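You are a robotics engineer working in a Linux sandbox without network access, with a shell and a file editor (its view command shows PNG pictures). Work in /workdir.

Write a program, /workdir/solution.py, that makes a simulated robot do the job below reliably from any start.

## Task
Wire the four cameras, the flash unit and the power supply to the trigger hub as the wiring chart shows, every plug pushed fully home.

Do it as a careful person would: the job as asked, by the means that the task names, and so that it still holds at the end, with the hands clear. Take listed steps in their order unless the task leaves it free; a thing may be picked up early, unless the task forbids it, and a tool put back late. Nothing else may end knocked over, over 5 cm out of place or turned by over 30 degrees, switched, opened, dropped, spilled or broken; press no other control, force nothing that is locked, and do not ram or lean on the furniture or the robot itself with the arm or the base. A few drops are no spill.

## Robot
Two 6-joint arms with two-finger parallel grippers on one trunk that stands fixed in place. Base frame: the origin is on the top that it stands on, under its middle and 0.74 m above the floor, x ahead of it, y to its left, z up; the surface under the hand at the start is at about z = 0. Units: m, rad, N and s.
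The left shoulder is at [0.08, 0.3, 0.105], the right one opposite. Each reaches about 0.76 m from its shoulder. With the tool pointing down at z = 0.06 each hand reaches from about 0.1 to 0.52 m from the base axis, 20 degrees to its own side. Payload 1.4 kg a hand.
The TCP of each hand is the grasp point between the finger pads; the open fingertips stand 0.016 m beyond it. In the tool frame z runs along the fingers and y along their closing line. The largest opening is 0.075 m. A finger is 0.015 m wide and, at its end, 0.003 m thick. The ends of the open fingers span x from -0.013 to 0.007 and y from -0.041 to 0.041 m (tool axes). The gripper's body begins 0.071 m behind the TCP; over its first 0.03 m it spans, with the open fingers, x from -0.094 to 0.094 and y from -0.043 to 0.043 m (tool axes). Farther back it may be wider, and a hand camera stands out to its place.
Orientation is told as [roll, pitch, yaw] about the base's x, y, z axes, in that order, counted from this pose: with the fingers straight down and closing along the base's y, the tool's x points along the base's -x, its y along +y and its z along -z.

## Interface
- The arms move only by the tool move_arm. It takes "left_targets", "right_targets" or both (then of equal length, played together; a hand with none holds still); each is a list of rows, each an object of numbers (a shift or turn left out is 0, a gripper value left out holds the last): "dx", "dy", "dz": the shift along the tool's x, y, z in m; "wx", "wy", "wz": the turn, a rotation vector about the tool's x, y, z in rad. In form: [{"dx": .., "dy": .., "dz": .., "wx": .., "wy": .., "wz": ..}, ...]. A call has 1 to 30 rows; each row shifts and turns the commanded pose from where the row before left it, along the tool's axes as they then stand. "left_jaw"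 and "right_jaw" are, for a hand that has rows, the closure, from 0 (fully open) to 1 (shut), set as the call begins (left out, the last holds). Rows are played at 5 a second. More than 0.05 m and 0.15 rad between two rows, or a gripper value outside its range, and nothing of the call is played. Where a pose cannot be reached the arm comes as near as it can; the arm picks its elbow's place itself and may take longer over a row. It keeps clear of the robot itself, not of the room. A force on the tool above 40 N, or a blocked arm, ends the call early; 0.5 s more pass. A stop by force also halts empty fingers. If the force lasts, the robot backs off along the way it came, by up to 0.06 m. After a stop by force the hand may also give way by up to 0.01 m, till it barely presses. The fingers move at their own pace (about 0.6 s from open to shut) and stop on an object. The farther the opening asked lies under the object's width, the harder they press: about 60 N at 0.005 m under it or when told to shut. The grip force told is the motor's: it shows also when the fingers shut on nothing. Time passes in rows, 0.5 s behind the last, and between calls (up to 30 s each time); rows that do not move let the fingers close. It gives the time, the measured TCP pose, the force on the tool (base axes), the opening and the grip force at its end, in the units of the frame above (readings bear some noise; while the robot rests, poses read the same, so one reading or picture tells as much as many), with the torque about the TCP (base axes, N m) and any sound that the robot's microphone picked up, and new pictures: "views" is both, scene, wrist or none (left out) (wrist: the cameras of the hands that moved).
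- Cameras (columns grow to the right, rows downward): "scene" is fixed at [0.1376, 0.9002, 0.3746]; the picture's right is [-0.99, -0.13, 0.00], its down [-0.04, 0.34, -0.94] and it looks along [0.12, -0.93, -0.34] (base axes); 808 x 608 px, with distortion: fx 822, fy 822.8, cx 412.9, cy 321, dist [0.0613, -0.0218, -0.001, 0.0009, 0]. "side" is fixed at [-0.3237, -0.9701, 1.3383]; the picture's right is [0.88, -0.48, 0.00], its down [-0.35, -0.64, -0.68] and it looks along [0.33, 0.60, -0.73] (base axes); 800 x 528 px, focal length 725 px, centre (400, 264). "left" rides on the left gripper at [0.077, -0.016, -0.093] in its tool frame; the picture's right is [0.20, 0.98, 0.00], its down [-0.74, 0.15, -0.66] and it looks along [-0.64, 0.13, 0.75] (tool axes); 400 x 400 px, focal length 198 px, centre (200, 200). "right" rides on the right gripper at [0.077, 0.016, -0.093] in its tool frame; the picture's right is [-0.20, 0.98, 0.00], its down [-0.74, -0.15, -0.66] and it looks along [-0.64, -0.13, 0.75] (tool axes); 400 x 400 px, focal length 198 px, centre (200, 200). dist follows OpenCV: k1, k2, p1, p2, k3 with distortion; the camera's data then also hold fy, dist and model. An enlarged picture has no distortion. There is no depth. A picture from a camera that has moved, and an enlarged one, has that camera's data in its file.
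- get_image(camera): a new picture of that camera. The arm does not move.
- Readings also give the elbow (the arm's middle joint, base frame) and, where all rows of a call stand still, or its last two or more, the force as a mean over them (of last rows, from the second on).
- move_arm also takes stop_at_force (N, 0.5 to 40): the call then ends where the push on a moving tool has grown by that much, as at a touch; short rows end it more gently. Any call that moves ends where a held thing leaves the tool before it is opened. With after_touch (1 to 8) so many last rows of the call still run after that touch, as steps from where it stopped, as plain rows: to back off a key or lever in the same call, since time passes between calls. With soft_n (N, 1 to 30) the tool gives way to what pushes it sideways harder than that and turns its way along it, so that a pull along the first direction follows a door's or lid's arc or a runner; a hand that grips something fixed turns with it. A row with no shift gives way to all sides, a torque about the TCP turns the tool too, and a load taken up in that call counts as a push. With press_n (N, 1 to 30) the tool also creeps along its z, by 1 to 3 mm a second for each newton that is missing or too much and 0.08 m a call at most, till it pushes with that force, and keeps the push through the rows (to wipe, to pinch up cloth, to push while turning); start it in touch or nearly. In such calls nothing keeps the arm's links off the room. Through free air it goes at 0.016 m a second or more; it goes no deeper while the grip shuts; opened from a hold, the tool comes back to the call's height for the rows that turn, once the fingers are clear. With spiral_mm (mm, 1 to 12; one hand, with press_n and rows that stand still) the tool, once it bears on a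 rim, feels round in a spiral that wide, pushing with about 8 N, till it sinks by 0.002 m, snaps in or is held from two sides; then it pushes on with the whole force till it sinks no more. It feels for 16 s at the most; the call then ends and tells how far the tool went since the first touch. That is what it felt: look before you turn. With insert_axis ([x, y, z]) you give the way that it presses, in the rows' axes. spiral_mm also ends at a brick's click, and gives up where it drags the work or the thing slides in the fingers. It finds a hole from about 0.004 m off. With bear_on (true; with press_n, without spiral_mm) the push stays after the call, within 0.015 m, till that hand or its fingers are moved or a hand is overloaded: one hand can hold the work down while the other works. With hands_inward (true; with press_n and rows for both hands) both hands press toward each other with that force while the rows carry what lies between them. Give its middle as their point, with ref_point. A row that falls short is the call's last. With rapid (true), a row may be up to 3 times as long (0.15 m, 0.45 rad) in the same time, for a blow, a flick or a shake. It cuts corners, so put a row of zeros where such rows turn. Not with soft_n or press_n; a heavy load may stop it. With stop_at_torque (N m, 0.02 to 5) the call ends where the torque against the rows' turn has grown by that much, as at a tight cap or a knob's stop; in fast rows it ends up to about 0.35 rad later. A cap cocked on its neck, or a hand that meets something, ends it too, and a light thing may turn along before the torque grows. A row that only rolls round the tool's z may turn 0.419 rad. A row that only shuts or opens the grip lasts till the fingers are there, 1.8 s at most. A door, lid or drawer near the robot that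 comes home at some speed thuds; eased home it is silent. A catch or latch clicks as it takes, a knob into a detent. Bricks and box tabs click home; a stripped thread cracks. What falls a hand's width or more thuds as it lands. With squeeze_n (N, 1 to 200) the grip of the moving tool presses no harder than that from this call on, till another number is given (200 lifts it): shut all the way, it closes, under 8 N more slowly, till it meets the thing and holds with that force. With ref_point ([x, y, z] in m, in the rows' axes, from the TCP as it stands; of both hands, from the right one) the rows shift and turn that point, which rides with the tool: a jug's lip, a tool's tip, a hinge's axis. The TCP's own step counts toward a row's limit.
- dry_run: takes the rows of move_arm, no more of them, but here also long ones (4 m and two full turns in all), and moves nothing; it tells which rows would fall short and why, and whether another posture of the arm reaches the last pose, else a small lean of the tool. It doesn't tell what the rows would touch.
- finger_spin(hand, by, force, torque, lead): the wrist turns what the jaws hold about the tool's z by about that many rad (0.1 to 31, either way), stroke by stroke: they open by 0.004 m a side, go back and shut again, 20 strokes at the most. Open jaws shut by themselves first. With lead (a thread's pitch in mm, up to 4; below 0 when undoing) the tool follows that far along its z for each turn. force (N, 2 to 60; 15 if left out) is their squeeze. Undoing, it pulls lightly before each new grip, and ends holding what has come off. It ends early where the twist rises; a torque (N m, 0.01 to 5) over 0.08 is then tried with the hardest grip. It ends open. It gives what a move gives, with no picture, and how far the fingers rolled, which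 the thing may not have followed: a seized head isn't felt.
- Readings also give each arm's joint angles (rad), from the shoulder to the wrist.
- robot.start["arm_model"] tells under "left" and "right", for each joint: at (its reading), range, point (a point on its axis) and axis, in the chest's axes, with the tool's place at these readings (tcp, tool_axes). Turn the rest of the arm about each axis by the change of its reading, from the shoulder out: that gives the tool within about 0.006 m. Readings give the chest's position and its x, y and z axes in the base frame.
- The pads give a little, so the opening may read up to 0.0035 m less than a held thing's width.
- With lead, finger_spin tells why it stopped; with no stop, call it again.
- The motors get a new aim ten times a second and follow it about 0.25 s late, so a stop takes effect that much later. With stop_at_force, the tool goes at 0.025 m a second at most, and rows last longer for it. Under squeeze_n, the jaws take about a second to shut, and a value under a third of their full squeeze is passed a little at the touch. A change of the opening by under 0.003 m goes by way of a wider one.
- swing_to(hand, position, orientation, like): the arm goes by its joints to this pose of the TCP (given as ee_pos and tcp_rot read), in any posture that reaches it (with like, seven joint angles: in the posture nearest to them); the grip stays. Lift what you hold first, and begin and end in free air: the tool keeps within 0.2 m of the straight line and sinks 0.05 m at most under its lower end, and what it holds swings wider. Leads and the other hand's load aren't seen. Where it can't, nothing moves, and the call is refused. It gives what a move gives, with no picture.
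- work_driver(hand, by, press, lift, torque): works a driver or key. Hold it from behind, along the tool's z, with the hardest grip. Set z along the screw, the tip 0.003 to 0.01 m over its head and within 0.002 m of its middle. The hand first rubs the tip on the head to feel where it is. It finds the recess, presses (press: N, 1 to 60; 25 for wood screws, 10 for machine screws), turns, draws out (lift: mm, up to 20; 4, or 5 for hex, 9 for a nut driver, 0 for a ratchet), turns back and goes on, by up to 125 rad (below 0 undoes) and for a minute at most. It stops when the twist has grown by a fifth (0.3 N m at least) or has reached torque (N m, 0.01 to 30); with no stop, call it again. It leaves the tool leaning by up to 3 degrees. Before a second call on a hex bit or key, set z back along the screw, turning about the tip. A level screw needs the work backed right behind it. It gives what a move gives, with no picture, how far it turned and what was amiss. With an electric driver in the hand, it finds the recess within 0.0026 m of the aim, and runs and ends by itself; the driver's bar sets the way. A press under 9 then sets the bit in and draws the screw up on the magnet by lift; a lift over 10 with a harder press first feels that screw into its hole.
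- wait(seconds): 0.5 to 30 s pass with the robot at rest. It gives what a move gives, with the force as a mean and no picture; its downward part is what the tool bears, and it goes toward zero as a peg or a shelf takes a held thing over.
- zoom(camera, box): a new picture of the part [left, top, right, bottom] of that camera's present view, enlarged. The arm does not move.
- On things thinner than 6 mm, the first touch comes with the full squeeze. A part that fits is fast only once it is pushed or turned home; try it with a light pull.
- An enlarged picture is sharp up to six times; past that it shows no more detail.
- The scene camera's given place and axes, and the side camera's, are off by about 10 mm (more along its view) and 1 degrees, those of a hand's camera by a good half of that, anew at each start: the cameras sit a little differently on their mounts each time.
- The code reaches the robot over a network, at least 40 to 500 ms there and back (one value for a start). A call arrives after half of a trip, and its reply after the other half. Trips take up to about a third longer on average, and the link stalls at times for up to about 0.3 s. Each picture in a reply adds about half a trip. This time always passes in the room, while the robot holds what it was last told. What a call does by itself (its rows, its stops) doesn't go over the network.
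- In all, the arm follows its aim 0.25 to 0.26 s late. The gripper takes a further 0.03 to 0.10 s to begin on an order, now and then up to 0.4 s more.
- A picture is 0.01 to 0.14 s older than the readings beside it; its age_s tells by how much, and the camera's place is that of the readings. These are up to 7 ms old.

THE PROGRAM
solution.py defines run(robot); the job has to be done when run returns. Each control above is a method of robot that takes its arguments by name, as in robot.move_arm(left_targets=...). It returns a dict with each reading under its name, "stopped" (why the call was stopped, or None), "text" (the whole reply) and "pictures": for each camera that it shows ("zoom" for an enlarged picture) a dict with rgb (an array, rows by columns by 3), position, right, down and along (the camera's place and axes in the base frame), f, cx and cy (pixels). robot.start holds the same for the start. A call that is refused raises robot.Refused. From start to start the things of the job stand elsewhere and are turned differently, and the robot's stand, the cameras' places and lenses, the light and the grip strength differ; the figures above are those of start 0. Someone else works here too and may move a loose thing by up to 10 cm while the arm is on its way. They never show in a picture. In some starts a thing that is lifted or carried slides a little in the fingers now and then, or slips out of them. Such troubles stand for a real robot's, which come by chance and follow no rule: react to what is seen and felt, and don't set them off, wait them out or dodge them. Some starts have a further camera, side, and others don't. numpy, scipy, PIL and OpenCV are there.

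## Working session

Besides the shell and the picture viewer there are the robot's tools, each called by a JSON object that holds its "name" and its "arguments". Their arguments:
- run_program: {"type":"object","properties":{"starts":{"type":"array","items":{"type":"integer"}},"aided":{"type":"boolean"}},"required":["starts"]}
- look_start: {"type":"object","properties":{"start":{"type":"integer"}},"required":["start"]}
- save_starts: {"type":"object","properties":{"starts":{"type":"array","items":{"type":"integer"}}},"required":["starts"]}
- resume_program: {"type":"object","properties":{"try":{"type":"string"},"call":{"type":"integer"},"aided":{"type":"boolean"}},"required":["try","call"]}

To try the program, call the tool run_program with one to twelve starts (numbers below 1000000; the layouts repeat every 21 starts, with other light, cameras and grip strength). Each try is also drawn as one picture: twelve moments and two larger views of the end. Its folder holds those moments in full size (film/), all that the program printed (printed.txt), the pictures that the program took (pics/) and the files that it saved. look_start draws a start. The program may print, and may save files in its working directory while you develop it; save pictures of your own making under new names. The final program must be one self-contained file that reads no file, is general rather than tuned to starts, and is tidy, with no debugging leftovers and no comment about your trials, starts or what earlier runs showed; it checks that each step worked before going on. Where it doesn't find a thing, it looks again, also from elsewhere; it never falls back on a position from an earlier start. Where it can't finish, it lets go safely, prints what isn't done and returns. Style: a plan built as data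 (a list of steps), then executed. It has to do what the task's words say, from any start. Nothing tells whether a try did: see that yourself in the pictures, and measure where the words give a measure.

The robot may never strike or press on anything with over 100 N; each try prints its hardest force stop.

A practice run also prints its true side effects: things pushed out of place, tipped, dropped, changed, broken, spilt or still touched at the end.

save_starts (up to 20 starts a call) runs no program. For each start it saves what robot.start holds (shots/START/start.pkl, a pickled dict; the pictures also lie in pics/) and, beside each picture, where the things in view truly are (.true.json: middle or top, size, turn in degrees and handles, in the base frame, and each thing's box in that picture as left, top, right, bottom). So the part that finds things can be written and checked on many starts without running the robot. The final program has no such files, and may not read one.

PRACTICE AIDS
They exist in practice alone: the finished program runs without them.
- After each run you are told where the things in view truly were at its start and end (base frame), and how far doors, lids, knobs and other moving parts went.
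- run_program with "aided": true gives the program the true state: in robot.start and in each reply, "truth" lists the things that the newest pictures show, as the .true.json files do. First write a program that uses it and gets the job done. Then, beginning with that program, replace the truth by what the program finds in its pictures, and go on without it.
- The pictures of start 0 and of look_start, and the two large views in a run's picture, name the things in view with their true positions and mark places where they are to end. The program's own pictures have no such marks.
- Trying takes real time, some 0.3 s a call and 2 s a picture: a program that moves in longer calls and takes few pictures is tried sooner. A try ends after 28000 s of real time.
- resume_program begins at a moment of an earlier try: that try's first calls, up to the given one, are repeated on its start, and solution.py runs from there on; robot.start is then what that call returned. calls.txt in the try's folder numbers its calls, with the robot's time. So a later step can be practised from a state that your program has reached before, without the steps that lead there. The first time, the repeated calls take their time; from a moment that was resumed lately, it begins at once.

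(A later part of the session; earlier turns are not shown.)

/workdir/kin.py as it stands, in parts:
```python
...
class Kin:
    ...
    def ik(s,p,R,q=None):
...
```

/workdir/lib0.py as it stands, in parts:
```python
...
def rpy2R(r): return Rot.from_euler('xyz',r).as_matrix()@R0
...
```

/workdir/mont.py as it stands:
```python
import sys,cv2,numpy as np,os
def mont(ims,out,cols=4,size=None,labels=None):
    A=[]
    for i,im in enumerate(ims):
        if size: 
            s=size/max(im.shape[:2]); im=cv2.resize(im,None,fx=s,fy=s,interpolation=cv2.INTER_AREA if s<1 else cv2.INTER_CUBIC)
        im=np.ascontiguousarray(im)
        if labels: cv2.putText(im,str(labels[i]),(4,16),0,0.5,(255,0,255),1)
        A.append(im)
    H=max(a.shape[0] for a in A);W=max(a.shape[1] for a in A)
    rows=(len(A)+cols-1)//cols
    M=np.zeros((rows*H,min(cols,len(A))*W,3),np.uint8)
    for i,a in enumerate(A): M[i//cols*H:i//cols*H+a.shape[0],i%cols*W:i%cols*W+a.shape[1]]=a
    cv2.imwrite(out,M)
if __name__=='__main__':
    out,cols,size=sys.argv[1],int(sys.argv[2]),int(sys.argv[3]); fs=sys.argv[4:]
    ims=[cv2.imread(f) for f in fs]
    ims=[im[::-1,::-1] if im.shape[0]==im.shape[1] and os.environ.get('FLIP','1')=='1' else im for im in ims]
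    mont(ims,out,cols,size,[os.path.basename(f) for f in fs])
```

View /workdir/v/a.png

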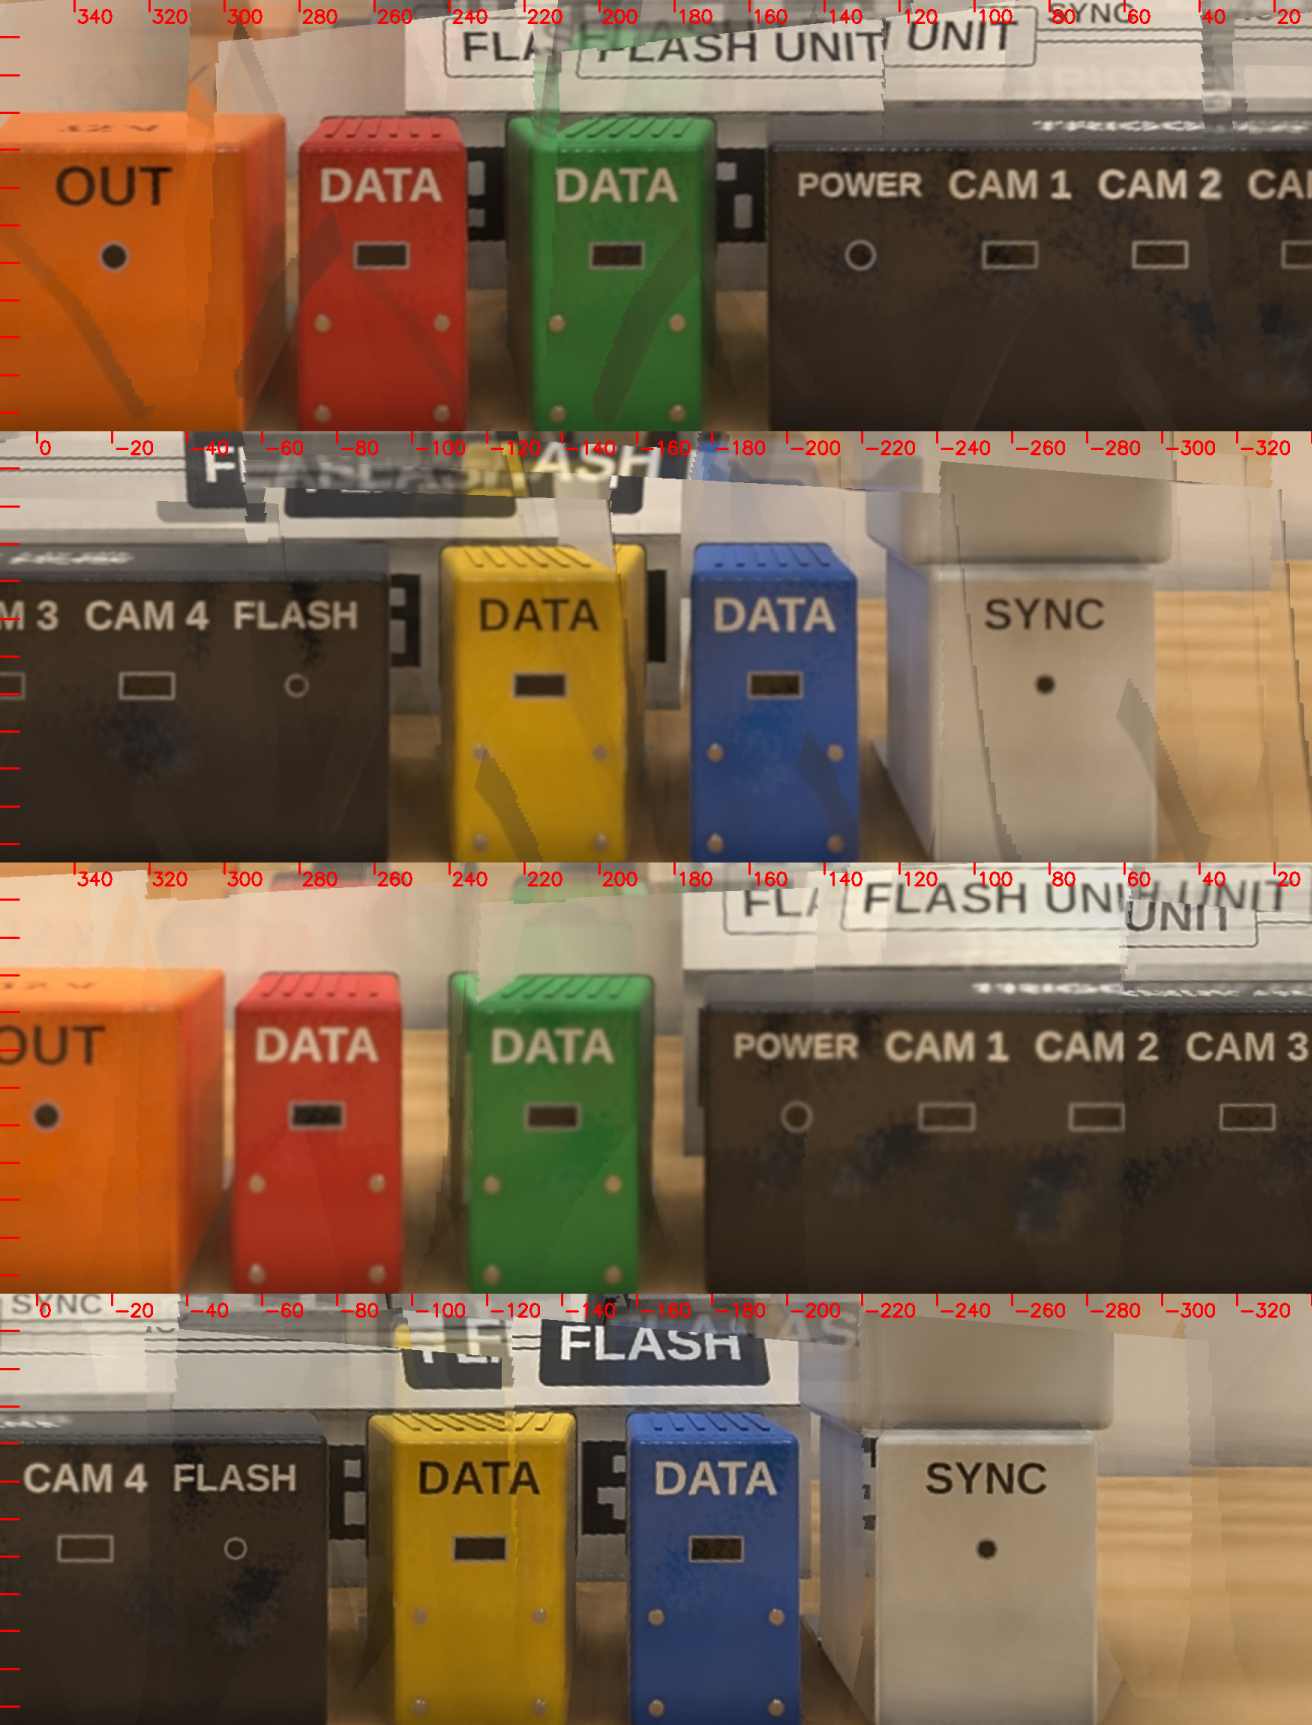

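```bash
cd /workdir; cat > chk.py <<'E'
import pickle,numpy as np,sys
from kin import *
from lib0 import rpy2R
np.set_printoptions(precision=2,suppress=True)
st=pickle.load(open('shots/0/start.pkl','rb'))
def chk(P):
    K=Kin(st,'left'); q=K.q0
    for p,r in P:
        q,m=K.ik(np.array(p),rpy2R(r),q); print(p,r,q,round(m,2))
E
python - <<'E'
from chk import *
chk([((0.28,0.02,0.15),(0,0,-1.4)),((0.28,0.02,0.14),(0,0,-1.4)),((0.28,0.15,0.15),(0,0,-1.4)),((0.28,0.28,0.15),(0,0,-1.4)),((0.28,0.41,0.15),(0,0,-1.3)),((0.25,0.5,0.08),(0,0,0.7))])
E
```

```text
(0.28, 0.02, 0.15) (0, 0, -1.4) [ 0.96  0.51  1.08  1.55  1.57 -0.44] -0.01
(0.28, 0.02, 0.14) (0, 0, -1.4) [ 0.96  0.5   1.13  1.5   1.57 -0.44] 0.03
(0.28, 0.15, 0.15) (0, 0, -1.4) [ 0.7   0.1   1.62  1.42  1.57 -0.7 ] 0.12
(0.28, 0.28, 0.15) (0, 0, -1.4) [ 0.27 -0.13  1.85  1.42  1.57 -1.13] 0.11
(0.28, 0.41, 0.15) (0, 0, -1.3) [-0.28 -0.11  1.83  1.42  1.57 -1.58] 0.11
(0.25, 0.5, 0.08) (0, 0, 0.7) [-0.8   0.19  1.79  1.16  1.57 -0.1 ] 0.38
```

```bash
cd /workdir; sed -i 's/((0.28,0.02,0.15),/((0.27,0.03,0.135),/' e4.py; cat kin.py lib1.py e4.py > solution.py
```

```text
(no output)
```

{"name": "run_program", "arguments": {"starts": [5]}}

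```text
start 5: the program ran to its end; ended at 67 s after 66 calls; force stops 0; side effects: none; picture: runs/010_start5/film.png
truly, at the start (base frame, m): power lead middle [0.205, 0.285, 0.004]; power plug middle [0.309, 0.32, 0.006], turned -91.0 degrees; power plug middle [0.31, 0.251, 0.006], turned -90.0 degrees; sync lead middle [0.249, -0.243, 0.003]; sync plug middle [0.361, -0.246, 0.006], turned -109.0 degrees; sync plug middle [0.338, -0.31, 0.006], turned -109.0 degrees; data lead middle [0.294, 0.229, 0.003]; data plug middle [0.403, 0.24, 0.006], turned -102.0 degrees; data plug middle [0.389, 0.174, 0.006], turned -102.0 degrees; data lead middle [0.238, 0.144, 0.03]; data plug middle [0.352, 0.147, 0.009], turned -20.0 degrees; data plug middle [0.291, 0.058, 0.012], turned -52.0 degrees; data lead middle [0.248, 0.029, 0.003]; data plug middle [0.353, -0.004, 0.006], turned -124.0 degrees; data plug middle [0.313, -0.058, 0.006], turned -126.0 degrees; data lead middle [0.303, -0.155, 0.003]
truly, at the end (base frame, m): power lead middle [0.205, 0.285, 0.004]; power plug middle [0.309, 0.32, 0.006], turned -91.0 degrees; power plug middle [0.31, 0.251, 0.006], turned -90.0 degrees; sync lead middle [0.249, -0.243, 0.003]; sync plug middle [0.361, -0.246, 0.006], turned -109.0 degrees; sync plug middle [0.338, -0.31, 0.006], turned -109.0 degrees; data lead middle [0.294, 0.229, 0.003]; data plug middle [0.403, 0.24, 0.006], turned -102.0 degrees; data plug middle [0.389, 0.174, 0.006], turned -102.0 degrees; data lead middle [0.238, 0.144, 0.03]; data plug middle [0.352, 0.147, 0.009], turned -20.0 degrees; data plug middle [0.291, 0.058, 0.012], turned -52.0 degrees; data lead middle [0.248, 0.029, 0.003]; data plug middle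 [0.353, -0.004, 0.006], turned -124.0 degrees; data plug middle [0.313, -0.058, 0.006], turned -126.0 degrees; data lead middle [0.303, -0.155, 0.003]
```

```bash
cd /workdir; rm -f v/a.png; python - <<'E'
import pickle,glob,numpy as np
from mont import mont
log=pickle.load(open('runs/010_start5/log.pkl','rb'))
ims=[e[3]['pictures']['left']['rgb'][::-1,::-1,::-1] for e in log if e[0] in('left',)]+[e[4][0]['rgb'][::-1,::-1,::-1] for e in log if e[0] in('fleft','fright')][:5]
mont(ims,'v/a.png',5,380)
E
```

```text
(no output)
```

View /workdir/v/a.png

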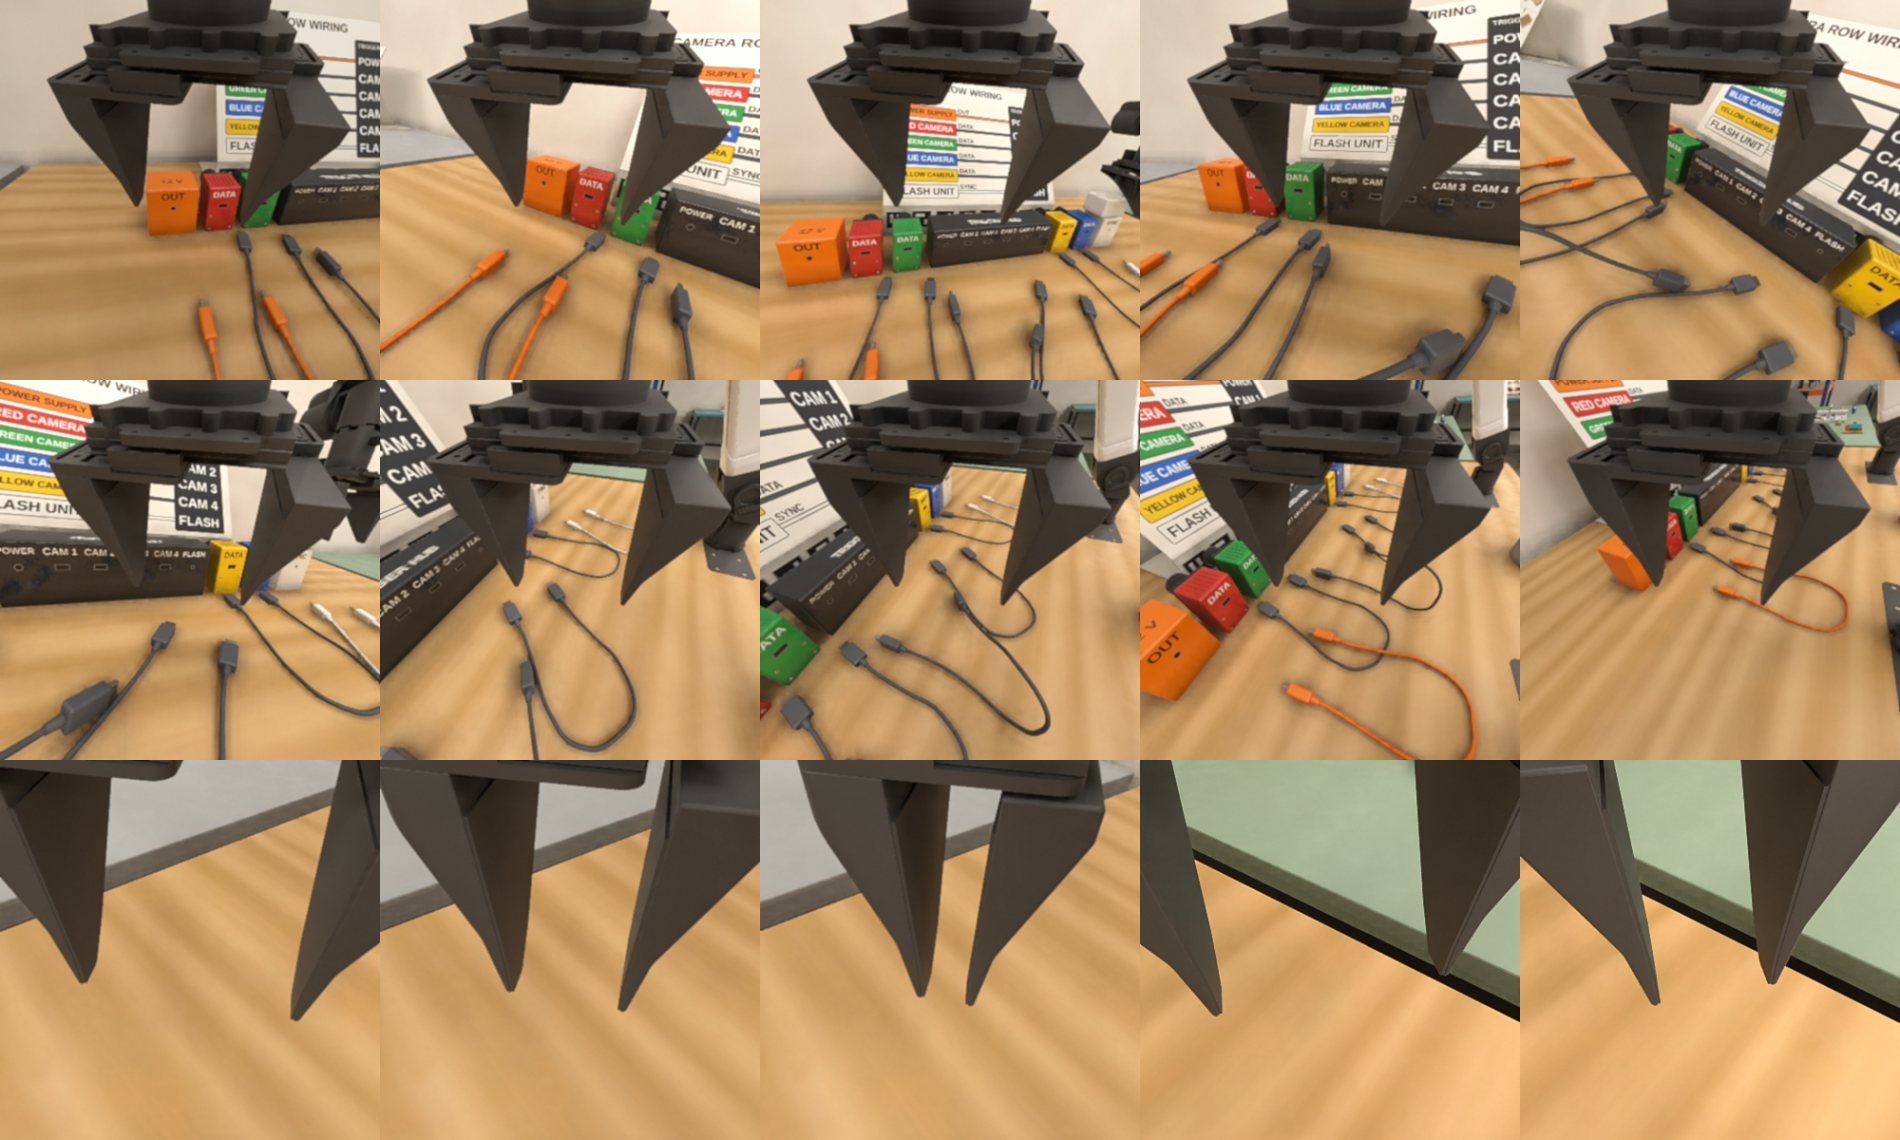

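{"name": "run_program", "arguments": {"starts": [0,3,6,9,11]}}

```text
start 0: the program ran to its end; ended at 67 s after 66 calls; force stops 0; side effects: none; picture: runs/011_start0/film.png
truly, at the start (base frame, m): power lead middle [0.245, 0.35, 0.003]; power plug middle [0.329, 0.421, 0.006], turned -68.0 degrees; power plug middle [0.355, 0.358, 0.006], turned -68.0 degrees; sync lead middle [0.253, -0.32, 0.003]; sync plug middle [0.356, -0.275, 0.006], turned -84.0 degrees; sync plug middle [0.362, -0.343, 0.006], turned -84.0 degrees; data lead middle [0.176, 0.259, 0.003]; data plug middle [0.284, 0.237, 0.006], turned -120.0 degrees; data plug middle [0.25, 0.178, 0.006], turned -120.0 degrees; data lead middle [0.216, 0.138, 0.003]; data plug middle [0.327, 0.121, 0.006], turned -122.0 degrees; data plug middle [0.291, 0.063, 0.006], turned -122.0 degrees; data lead middle [0.279, 0.052, 0.003]; data plug middle [0.387, 0.037, 0.006], turned -116.0 degrees; data plug middle [0.358, -0.024, 0.006], turned -116.0 degrees; data lead middle [0.256, -0.184, 0.003]
truly, at the end (base frame, m): power lead middle [0.245, 0.35, 0.003]; power plug middle [0.329, 0.421, 0.006], turned -68.0 degrees; power plug middle [0.355, 0.358, 0.006], turned -68.0 degrees; sync lead middle [0.253, -0.32, 0.003]; sync plug middle [0.356, -0.275, 0.006], turned -84.0 degrees; sync plug middle [0.362, -0.343, 0.006], turned -84.0 degrees; data lead middle [0.176, 0.259, 0.003]; data plug middle [0.284, 0.237, 0.006], turned -120.0 degrees; data plug middle [0.25, 0.178, 0.006], turned -120.0 degrees; data lead middle [0.216, 0.138, 0.003]; data plug middle [0.327, 0.121, 0.006], turned -122.0 degrees; data plug middle [0.291, 0.063, 0.006], turned -122.0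 degrees; data lead middle [0.279, 0.052, 0.003]; data plug middle [0.387, 0.037, 0.006], turned -116.0 degrees; data plug middle [0.358, -0.024, 0.006], turned -116.0 degrees; data lead middle [0.256, -0.184, 0.003]

start 3: the program ran to its end; ended at 77 s after 66 calls; force stops 0; side effects: none; picture: runs/011_start3/film.png
truly, at the start (base frame, m): power lead middle [0.342, 0.419, 0.003]; power plug middle [0.446, 0.455, 0.006], turned -89.0 degrees; power plug middle [0.447, 0.387, 0.006], turned -89.0 degrees; sync lead middle [0.233, -0.321, 0.003]; sync plug middle [0.329, -0.263, 0.006], turned -76.0 degrees; sync plug middle [0.345, -0.329, 0.006], turned -76.0 degrees; data lead middle [0.277, 0.152, 0.004]; data plug middle [0.34, 0.241, 0.006], turned -54.0 degrees; data plug middle [0.38, 0.186, 0.006], turned -53.0 degrees; data lead middle [0.256, 0.117, 0.004]; data plug middle [0.364, 0.115, 0.006], turned -109.0 degrees; data plug middle [0.345, 0.054, 0.006], turned -109.0 degrees; data lead middle [0.307, 0.038, 0.003]; data plug middle [0.411, 0.072, 0.006], turned -90.0 degrees; data plug middle [0.411, 0.004, 0.006], turned -90.0 degrees; data lead middle [0.261, -0.165, 0.003]
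truly, at the end (base frame, m): power lead middle [0.342, 0.419, 0.003]; power plug middle [0.446, 0.455, 0.006], turned -89.0 degrees; power plug middle [0.447, 0.387, 0.006], turned -89.0 degrees; sync lead middle [0.233, -0.321, 0.003]; sync plug middle [0.329, -0.263, 0.006], turned -76.0 degrees; sync plug middle [0.345, -0.329, 0.006], turned -76.0 degrees; data lead middle [0.277, 0.152, 0.004]; data plug middle [0.34, 0.241, 0.006], turned -54.0 degrees; data plug middle [0.38, 0.186, 0.006], turned -53.0 degrees; data lead middle [0.256, 0.117, 0.004]; data plug middle [0.364, 0.115, 0.006], turned -109.0 degrees; data plug middle [0.345, 0.054, 0.006], turned -109.0 degrees; data lead middle [0.307, 0.038, 0.003]; data plug middle [0.411, 0.072, 0.006], turned -90.0 degrees; data plug middle [0.411, 0.004, 0.006], turned -90.0 degrees; data lead middle [0.261, -0.165, 0.003]

start 6: the program ran to its end; ended at 83 s after 66 calls; force stops 0; side effects: none; picture: runs/011_start6/film.png
truly, at the start (base frame, m): power lead middle [0.234, 0.338, 0.003]; power plug middle [0.328, 0.394, 0.006], turned -76.0 degrees; power plug middle [0.344, 0.33, 0.006], turned -82.0 degrees; sync lead middle [0.273, -0.335, 0.003]; sync plug middle [0.364, -0.27, 0.006], turned -73.0 degrees; sync plug middle [0.385, -0.335, 0.006], turned -73.0 degrees; data lead middle [0.225, 0.239, 0.003]; data plug middle [0.321, 0.28, 0.006], turned -86.0 degrees; data plug middle [0.336, 0.219, 0.006], turned -89.0 degrees; data lead middle [0.24, 0.067, 0.004]; data plug middle [0.328, 0.133, 0.006], turned -71.0 degrees; data plug middle [0.349, 0.069, 0.006], turned -72.0 degrees; data lead middle [0.216, 0.002, 0.004]; data plug middle [0.326, 0.001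, 0.006], turned -107.0 degrees; data plug middle [0.303, -0.063, 0.006], turned -109.0 degrees; data lead middle [0.327, -0.089, 0.003]
truly, at the end (base frame, m): power lead middle [0.234, 0.338, 0.003]; power plug middle [0.328, 0.394, 0.006], turned -76.0 degrees; power plug middle [0.344, 0.33, 0.006], turned -82.0 degrees; sync lead middle [0.273, -0.335, 0.003]; sync plug middle [0.364, -0.27, 0.006], turned -73.0 degrees; sync plug middle [0.385, -0.335, 0.006], turned -73.0 degrees; data lead middle [0.225, 0.239, 0.003]; data plug middle [0.321, 0.28, 0.006], turned -86.0 degrees; data plug middle [0.336, 0.219, 0.006], turned -89.0 degrees; data lead middle [0.24, 0.067, 0.004]; data plug middle [0.328, 0.133, 0.006], turned -71.0 degrees; data plug middle [0.349, 0.069, 0.006], turned -72.0 degrees; data lead middle [0.216, 0.002, 0.004]; data plug middle [0.326, 0.001, 0.006], turned -107.0 degrees; data plug middle [0.303, -0.063, 0.006], turned -109.0 degrees; data lead middle [0.327, -0.089, 0.003]

start 9: the program ran to its end; ended at 104 s after 66 calls; force stops 0; side effects: none; picture: runs/011_start9/film.png
truly, at the start (base frame, m): power lead middle [0.312, 0.191, 0.003]; power plug middle [0.418, 0.198, 0.006], turned -98.0 degrees; power plug middle [0.408, 0.131, 0.006], turned -98.0 degrees; sync lead middle [0.325, -0.47, 0.003]; sync plug middle [0.418, -0.406, 0.006], turned -73.0 degrees; sync plug middle [0.437, -0.471, 0.006], turned -73.0 degrees; data lead middle [0.194, 0.128, 0.004]; data plug middle [0.304, 0.141, 0.006], turned -101.0 degrees; data plug middle [0.289, 0.074, 0.006], turned -100.0 degrees; data lead middle [0.267, 0.068, 0.003]; data plug middle [0.37, 0.031, 0.006], turned -128.0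 degrees; data plug middle [0.328, -0.022, 0.006], turned -128.0 degrees; data lead middle [0.285, -0.075, 0.003]; data plug middle [0.394, -0.035, 0.006], turned -103.0 degrees; data plug middle [0.378, -0.102, 0.006], turned -103.0 degrees; data lead middle [0.28, -0.276, 0.003]
truly, at the end (base frame, m): power lead middle [0.312, 0.191, 0.003]; power plug middle [0.418, 0.198, 0.006], turned -98.0 degrees; power plug middle [0.408, 0.131, 0.006], turned -98.0 degrees; sync lead middle [0.325, -0.47, 0.003]; sync plug middle [0.418, -0.406, 0.006], turned -73.0 degrees; sync plug middle [0.437, -0.471, 0.006], turned -73.0 degrees; data lead middle [0.194, 0.128, 0.004]; data plug middle [0.304, 0.141, 0.006], turned -101.0 degrees; data plug middle [0.289, 0.074, 0.006], turned -100.0 degrees; data lead middle [0.267, 0.068, 0.003]; data plug middle [0.37, 0.031, 0.006], turned -128.0 degrees; data plug middle [0.328, -0.022, 0.006], turned -128.0 degrees; data lead middle [0.285, -0.075, 0.003]; data plug middle [0.394, -0.035, 0.006], turned -103.0 degrees; data plug middle [0.378, -0.102, 0.006], turned -103.0 degrees; data lead middle [0.28, -0.276, 0.003]

start 11: the program ran to its end; ended at 89 s after 66 calls; force stops 0; side effects: none; picture: runs/011_start11/film.png
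truly, at the start (base frame, m): power lead middle [0.206, 0.323, 0.029]; power plug middle [0.296, 0.383, 0.006], turned 17.0 degrees; power plug middle [0.305, 0.302, 0.01], turned -13.0 degrees; sync lead middle [0.257, -0.306, 0.003]; sync plug middle [0.357, -0.256, 0.006], turned -82.0 degrees; sync plug middle [0.367, -0.324, 0.006], turned -82.0 degrees; data lead middle [0.247, 0.249, 0.003]; data plug middle [0.355, 0.27, 0.006], turned -97.0 degrees; data plug middle [0.346, 0.203, 0.006], turned -96.0 degrees; data lead middle [0.221, 0.089, 0.004]; data plug middle [0.321, 0.133, 0.006], turned -84.0 degrees; data plug middle [0.328, 0.067, 0.006], turned -84.0 degrees; data lead middle [0.279, 0.025, 0.003]; data plug middle [0.388, 0.023, 0.006], turned -107.0 degrees; data plug middle [0.367, -0.041, 0.006], turned -109.0 degrees; data lead middle [0.288, -0.152, 0.003]
truly, at the end (base frame, m): power lead middle [0.206, 0.323, 0.029]; power plug middle [0.296, 0.383, 0.006], turned 17.0 degrees; power plug middle [0.305, 0.302, 0.01], turned -13.0 degrees; sync lead middle [0.257, -0.306, 0.003]; sync plug middle [0.357, -0.256, 0.006], turned -82.0 degrees; sync plug middle [0.367, -0.324, 0.006], turned -82.0 degrees; data lead middle [0.247, 0.249, 0.003]; data plug middle [0.355, 0.27, 0.006], turned -97.0 degrees; data plug middle [0.346, 0.203, 0.006], turned -96.0 degrees; data lead middle [0.221, 0.089, 0.004]; data plug middle [0.321, 0.133, 0.006], turned -84.0 degrees; data plug middle [0.328, 0.067, 0.006], turned -84.0 degrees; data lead middle [0.279, 0.025, 0.003]; data plug middle [0.388, 0.023, 0.006], turned -107.0 degrees; data plug middle [0.367, -0.041, 0.006], turned -109.0 degrees; data lead middle [0.288, -0.152, 0.003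]
```

```bash
cd /workdir; ls runs/011*/log.pkl
```

```text
runs/011_start0/log.pkl
runs/011_start11/log.pkl
runs/011_start3/log.pkl
runs/011_start6/log.pkl
runs/011_start9/log.pkl
```

```bash
mkdir -p /workdir/src; cd /workdir; cat > src/a_geometry.py <<'E'
import itertools

import cv2
import numpy as np
from scipy import ndimage
from scipy.optimize import least_squares
from scipy.spatial.transform import Rotation

MM = 0.001
UP = np.array([0.0, 0.0, 1.0])
FINGERS_DOWN = np.diag([-1.0, 1.0, -1.0])


# ---------------------------------------------------------------- geometry

def turn(vector):
    return cv2.Rodrigues(np.asarray(vector, float).reshape(3, 1))[0]


def turn_vector(matrix):
    return Rotation.from_matrix(matrix[:3, :3]).as_rotvec()


def frame(position=(0, 0, 0), rotation=np.eye(3)):
    pose = np.eye(4)
    pose[:3, :3], pose[:3, 3] = rotation, position
    return pose


def nudge(step):
    """The frame of a shift and a rotation vector, given as six numbers."""
    return frame(step[:3], turn(step[3:]))


def inverse(pose):
    return frame(-pose[:3, :3].T @ pose[:3, 3], pose[:3, :3].T)


def apply(pose, points):
    return np.asarray(points) @ pose[:3, :3].T + pose[:3, 3]


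def shifted(pose, shift):
    return frame(pose[:3, 3] + shift, pose[:3, :3])


def difference(goal, pose):
    """Shift and rotation vector, in base axes, that take pose to goal."""
    return np.r_[goal[:3, 3] - pose[:3, 3], turn_vector(goal[:3, :3] @ pose[:3, :3].T)]


def tool_pose(position, roll_pitch_yaw):
    return frame(position, Rotation.from_euler("xyz", roll_pitch_yaw).as_matrix() @ FINGERS_DOWN)


def unit(vectors):
    return vectors / np.maximum(np.linalg.norm(vectors, axis=-1, keepdims=True), 1e-12)


def wrap(angle):
    return (angle + np.pi) % (2 * np.pi) - np.pi


class Chain:
    """An arm's joints, and what calibration has found out about them and the hand's camera."""

    def __init__(self, start, name):
        model = start["arm_model"][name]
        chest = frame(start["chest position"], np.array(start["chest axes"]).T)
        self.moving = [i for i, (low, high) in enumerate(model["range"]) if high > low]
        self.home = np.array(model["at"])[self.moving]
        self.limits = np.array(model["range"])[self.moving]
        self.points = apply(chest, np.array(model["point"])[self.moving])
        self.axes = unit(np.array(model["axis"])[self.moving] @ chest[:3, :3].T)
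        tool_axes = Rotation.from_matrix(np.array(model["tool_axes"]).T).as_matrix()
        self.tool = chest @ frame(model["tcp"], tool_axes)
        self.lens = (inverse(tool_pose(start[name + "_ee_pos"], start[name + "_tcp_rot"]))
                     @ picture_pose(start["pictures"][name]))
        self.errors = np.zeros(12)

    @property
    def offsets(self):
        return self.errors[:6]

    @property
    def mount(self):
        """The camera's frame in the tool's."""
        return self.lens @ nudge(self.errors[6:])

    def forward(self, angles):
        """The tool's pose and its Jacobian."""
        pose, points, axes = np.eye(4), [], []
        for point, axis, angle in zip(self.points, self.axes, angles - self.home):
            points.append(apply(pose, point))
            axes.append(pose[:3, :3] @ axis)
            rotation = turn(axis * angle)
            pose = pose @ frame(point - rotation @ point, rotation)
        pose = pose @ self.tool
        return pose, np.vstack([np.cross(axes, pose[:3, 3] - points).T, np.transpose(axes)])

    def solve(self, goal, angles):
        """Joint angles for a pose as it would be read, starting from the given ones."""
        for _ in range(60):
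            pose, jacobian = self.forward(angles)
            error = difference(goal, pose)
            if np.abs(error).max() < 1e-6:
                break
            step = np.linalg.solve(jacobian.T @ jacobian + 1e-6 * np.eye(6), jacobian.T @ error)
            angles = angles + step * min(1.0, 0.3 / np.abs(step).max())
        return angles

    def margin(self, angles):
        """How far the nearest joint is from an end of its range."""
        return min((angles - self.limits[:, 0]).min(), (self.limits[:, 1] - angles).min())

    def true_pose(self, angles):
        return self.forward(angles + self.offsets)[0]

    def true_angles(self, goal, near):
        """The joint readings at which the tool truly stands at goal."""
        return self.solve(goal, near + self.offsets) - self.offsets


def picture_pose(picture):
    axes = np.array([picture["right"], picture["down"], picture["along"]]).T
    return frame(picture["position"], Rotation.from_matrix(axes).as_matrix())


class View:
    """A picture of a hand's camera, with the arm's state when it was taken."""

    def __init__(self, picture, chain, angles, opening):
        self.rgb = np.ascontiguousarray(picture["rgb"])
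        self.focal = picture["f"]
        self.centre = np.array([picture["cx"], picture["cy"]]) - 0.5
        self.chain, self.angles, self.opening = chain, angles, opening
        self.locate()

    def locate(self):
        self.tool = self.chain.true_pose(self.angles)
        self.pose = self.tool @ self.chain.mount

    def project(self, points, pose=None):
        local = apply(inverse(self.pose if pose is None else pose), points)
        return local[..., :2] / np.maximum(local[..., 2:], 1e-3) * self.focal + self.centre

    def directions(self, pixels):
        """Unit rays through pixels, in the camera's axes."""
        flat = (np.asarray(pixels, float) - self.centre) / self.focal
        return unit(np.concatenate([flat, np.ones_like(flat[..., :1])], axis=-1))

    def sample(self, image, points, outside=0):
        """Values of an image of this view at a grid of points in space."""
        pixels = self.project(points).astype(np.float32)
        return cv2.remap(image, pixels, None, cv2.INTER_LINEAR, borderValue=outside)
E
cat > src/b_calib.py <<'E'


# ---------------------------------------------------------------- calibration

FINGERTIP = np.array([2.0, 1.5, 16.0]) * MM
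CALIBRATION_SPREAD = np.array([0.03] * 6 + [0.006] * 3 + [0.01] * 3)


def gripper_silhouette(views):
    """What stays dark in all these equally framed views, which is the gripper."""
    brightest = np.max([view.rgb.max(axis=2) for view in views], axis=0)
    level, _ = cv2.threshold(brightest, 0, 255, cv2.THRESH_OTSU)
    labels, _ = ndimage.label(brightest < level)
    return ndimage.binary_fill_holes(np.isin(labels, labels[-1][labels[-1] > 0]))


def fingertip_rays(views):
    """Rays to the two fingertips, in the camera's axes, the one at the tool's -y first."""
    dark = gripper_silhouette(views)
    middle = int(views[0].project(np.zeros(3), views[0].chain.mount)[0])
    tips = []
    for columns in (slice(0, middle), slice(middle, None)):
        half = np.zeros_like(dark)
        half[:, columns] = dark[:, columns]
        rows, cols = np.nonzero(half)
        end = rows <= rows.min() + 3
        tips.append((cols[end].mean(), rows[end].mean() - 2))
    return views[0].directions(tips)


def matched_rays(views, masks):
    """Features seen in two views: the views' numbers and the two rays in camera axes."""
    sift, matcher, found = cv2.SIFT_create(900, contrastThreshold=0.02), cv2.BFMatcher(), []
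    for view, mask in zip(views, masks):
        grey = cv2.resize(cv2.cvtColor(view.rgb, cv2.COLOR_RGB2GRAY), None, fx=2, fy=2,
                          interpolation=cv2.INTER_CUBIC)
        free = cv2.resize((~mask).astype(np.uint8), None, fx=2, fy=2)
        points, descriptors = sift.detectAndCompute(grey, free)
        small = [i for i, point in enumerate(points) if point.size < 16]
        pixels = np.array([points[i].pt for i in small]).reshape(-1, 2) / 2 - 0.375
        found.append((view.directions(pixels), descriptors[small] if small else None))
    matches = []
    for a, b in itertools.combinations(range(len(views)), 2):
        apart = np.linalg.norm(views[a].pose[:3, 3] - views[b].pose[:3, 3])
        if apart < 0.03 or min(len(found[a][0]), len(found[b][0])) < 8:
            continue
        for best, second in matcher.knnMatch(found[a][1], found[b][1], k=2):
            if best.distance < 0.7 * second.distance:
                matches.append((a, b, *found[a][0][best.queryIdx], *found[b][0][best.trainIdx]))
    matches = np.array(matches)
    return matches[:, :2].astype(int), matches[:, 2:].reshape(-1, 2, 3)


def cross_rays(views, pairs, rays):
    """Where pairs of rays come closest, how far along each that is, and the angle they miss by."""
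    poses = np.array([view.pose for view in views])[pairs]
    origins = poses[:, :, :3, 3]
    rays = np.einsum("nkij,nkj->nki", poses[:, :, :3, :3], rays)
    base, normal = origins[:, 1] - origins[:, 0], np.cross(rays[:, 0], rays[:, 1])
    ranges = np.stack([np.sum(np.cross(base, rays[:, 1 - k]) * normal, axis=1) for k in (0, 1)], 1)
    ranges /= np.sum(normal ** 2, axis=1, keepdims=True) + 1e-12
    slope = np.linalg.norm(np.cross(base[:, None], rays), axis=(1, 2))
    points = (origins + ranges[..., None] * rays).mean(axis=1)
    return points, ranges, np.sum(base * normal, axis=1) / (slope + 1e-9)


def calibrate(chains, views, pairs, rays, tips, extra=None):
    """Fit joint offsets and camera mounts so that matched rays meet and the fingertips fit.

    extra may add unknowns and their misfits, as (first guess, function of the unknowns).
    """
    guess, extra_misfit = extra or ([], lambda unknowns: [])
    count = 12 * len(chains)

    def misfit(unknowns, weights):
        others = []
        for chain, errors, seen in zip(chains, unknowns[:count].reshape(-1, 12), tips):
            chain.errors = errors.copy()
            ends = [FINGERTIP * (1, side, 1) + (0, side * 0.0375, 0) for side in (-1, 1)]
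            others += [(unit(apply(inverse(chain.mount), ends)) - seen).ravel() / 0.001,
                       errors / CALIBRATION_SPREAD]
        for view in views:
            view.locate()
        return np.concatenate([cross_rays(views, pairs, rays)[2] * weights, *others,
                               extra_misfit(unknowns[count:])])

    unknowns = np.concatenate([chain.errors for chain in chains] + [guess])
    share = 1 / np.sqrt(1 + np.unique(pairs, axis=0, return_inverse=True, return_counts=True)[2] / 8)
    share = share[np.unique(pairs, axis=0, return_inverse=True)[1].ravel()]
    for width in (0.002, 0.002) if extra else (0.04, 0.02, 0.01, 0.005, 0.003, 0.002, 0.002):
        _, ranges, miss = cross_rays(views, pairs, rays)
        near = (ranges.min(axis=1) > 0.05) & (ranges.max(axis=1) < 0.9)
        weights = near * share / (1 + (miss / width) ** 2) / 0.002
        unknowns = least_squares(misfit, unknowns, args=(weights,), x_scale=0.01, max_nfev=3).x
        misfit(unknowns, weights)
    return unknowns[count:]
E
cat > dev.py <<'E'
import pickle,glob,json,time,sys
for _f in sorted(glob.glob('/workdir/src/[a-y]_*.py')): exec(compile(open(_f).read(),_f,'exec'))
np.set_printoptions(precision=2,suppress=True,linewidth=200)
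from mont import mont
def load_survey(run):
    log=pickle.load(open(f'runs/{run}/log.pkl','rb')); st=log[0][1]
    ch={h:Chain(st,h) for h in('left','right')}; out={}
    for e in log[1:]:
        h=e[0].lstrip('f') if e[0][0]=='f' else e[0]; o=e[3]; c=ch[h]
        q=c.solve(tool_pose(o[h+'_ee_pos'],o[h+'_tcp_rot']),np.array(o[h+'_joint angles'])[c.moving])
        qc=c.solve(frame(e[1],e[2]),q)
        vs=[View(p,c,q,o[h+'_grip_width']) for p in [o['pictures'][h]]+e[4]]
        for v in vs: v.lag=qc-q
        out.setdefault(e[0],[]).append(vs)
    return st,ch,out
def truth_plugs(s):
    T={}
    for f in glob.glob(f'shots/{s%21}/pics/*.true.json'):
        for t in json.load(open(f))['things']:
            if 'plug' in t['name']: T[tuple(t['centre'])]=t
    return list(T.values())
RUNS=['011_start0','011_start3','010_start5','011_start6','011_start9','011_start11']
E
cat > t1.py <<'E'
from dev import *
ims=[]
for run in RUNS:
    t0=time.time()
    st,ch,S=load_survey(run); views=[];masks=[];tips=[]
    for h in ch:
        full=[v[0] for v in S[h]]; z=[v[1] for v in S[h][:6]]
        for g in(full,z):
            m=gripper_silhouette(g); ims.append(m.astype(np.uint8)[...,None].repeat(3,2)*255); views+=g; masks+=[ndimage.binary_dilation(m,iterations=5)]*len(g)
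        tips.append(fingertip_rays(z))
    pairs,rays=matched_rays(views,masks); t1=time.time()
    calibrate(list(ch.values()),views,pairs,rays,tips)
    P,r,miss=cross_rays(views,pairs,rays)
    print(run,len(pairs),'inl',(abs(miss)<0.004).mean().round(2),'med mrad',np.median(abs(miss[abs(miss)<0.01]))*1000,round(t1-t0,1),round(time.time()-t1,1))
    for h,t in zip(ch,tips):
        c=ch[h]; ends=[FINGERTIP * (1, s, 1) + (0, s * 0.0375, 0) for s in (-1, 1)]
        print('  ',np.degrees(c.errors[:6]),c.errors[6:9]*1000,np.degrees(c.errors[9:]),(unit(apply(inverse(c.mount), ends))-t).ravel()*1000)
    pickle.dump(({h:c.errors for h,c in ch.items()},pairs,rays,tips),open(f'v/{run}_cal.pkl','wb'))
mont(ims,'v/a.png',8,200)
E
python t1.py
```

```text
011_start0 11322 inl 0.25 med mrad 1.7835381474311336 10.2 16.9
   [ 1.61  0.5   0.04 -1.74 -1.07 -1.83] [-0.87  8.2   6.02] [0.63 0.24 0.1 ] [ 0.57  0.22  0.22 -1.02 -0.03  0.3 ]
   [-1.15  0.72  0.42  2.79  0.26  0.3 ] [-2.95  8.26  0.52] [-0.27 -1.06 -0.06] [ 0.97 -0.25  0.2  -0.89  0.73  0.47]
011_start3 13592 inl 0.26 med mrad 1.7184837271906328 11.3 15.5
   [-0.55  0.44 -0.02  2.31  0.36 -0.72] [-3.21  4.54  6.57] [-0.8   0.72 -0.25] [ 0.69  0.56  0.32 -0.88 -0.42  0.23]
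   [ 2.16 -0.58  0.59 -1.88  1.29 -1.45] [-0.79 -1.52 -1.99] [ 0.41 -0.49 -0.15] [ 1.8  -0.31  0.45 -1.49  0.8   0.57]
010_start5 11687 inl 0.3 med mrad 1.8474364000391885 11.6 14.8
   [-0.09  0.66  0.51 -5.01 -2.94 -4.31] [-6.63  8.28 -7.29] [ 0.06  1.66 -2.24] [ 1.14  2.1   0.74 -1.32 -1.61  0.23]
   [-1.05  0.93 -1.18 -0.6   0.96  3.39] [1.53 2.58 6.93] [ 0.61 -0.47  0.15] [ 1.31 -0.19  0.38 -1.07  0.5   0.41]
011_start6 10676 inl 0.27 med mrad 2.1718413137375236 12.5 14.4
   [ 0.78 -0.48  0.4  -0.03  1.24  2.31] [-2.67  2.66 -3.29] [ 0.18  0.47 -0.04] [ 1.16  0.49  0.41 -1.72 -0.04  0.48]
   [-0.12  0.16 -0.19  1.58  0.26  4.16] [ 4.05  1.1  -3.31] [ 0.19 -0.38  0.4 ] [ 1.37 -0.2   0.39 -1.06  0.55  0.37]
011_start9 11119 inl 0.22 med mrad 2.3972295049096095 12.7 15.3
   [-1.22 -0.67  1.74 -0.49  0.12  1.13] [-2.89  5.97 -1.89] [ 0.13 -0.09  0.34] [ 0.78  0.21  0.25 -0.96  0.08  0.29]
   [ 1.64  0.72 -0.86 -1.99 -0.57  0.23] [-2.25 -0.93  1.89] [ 0.03 -0.63  0.41] [ 1.18 -0.23  0.29 -0.83  0.61  0.37]
011_start11 11984 inl 0.23 med mrad 2.0961861577028578 11.3 16.1
   [ 0.85 -0.27  0.97  1.22 -0.55  0.83] [ 1.67  5.9  10.04] [-0.29  0.46  0.08] [ 0.72  0.4   0.34 -0.78 -0.13  0.21]
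   [ 0.36  0.4   0.19  2.88  0.98 -0.02] [-0.9   0.91  8.66] [ 0.05 -0.65 -0.24] [ 0.9  -0.18  0.23 -0.74  0.37  0.32]
```

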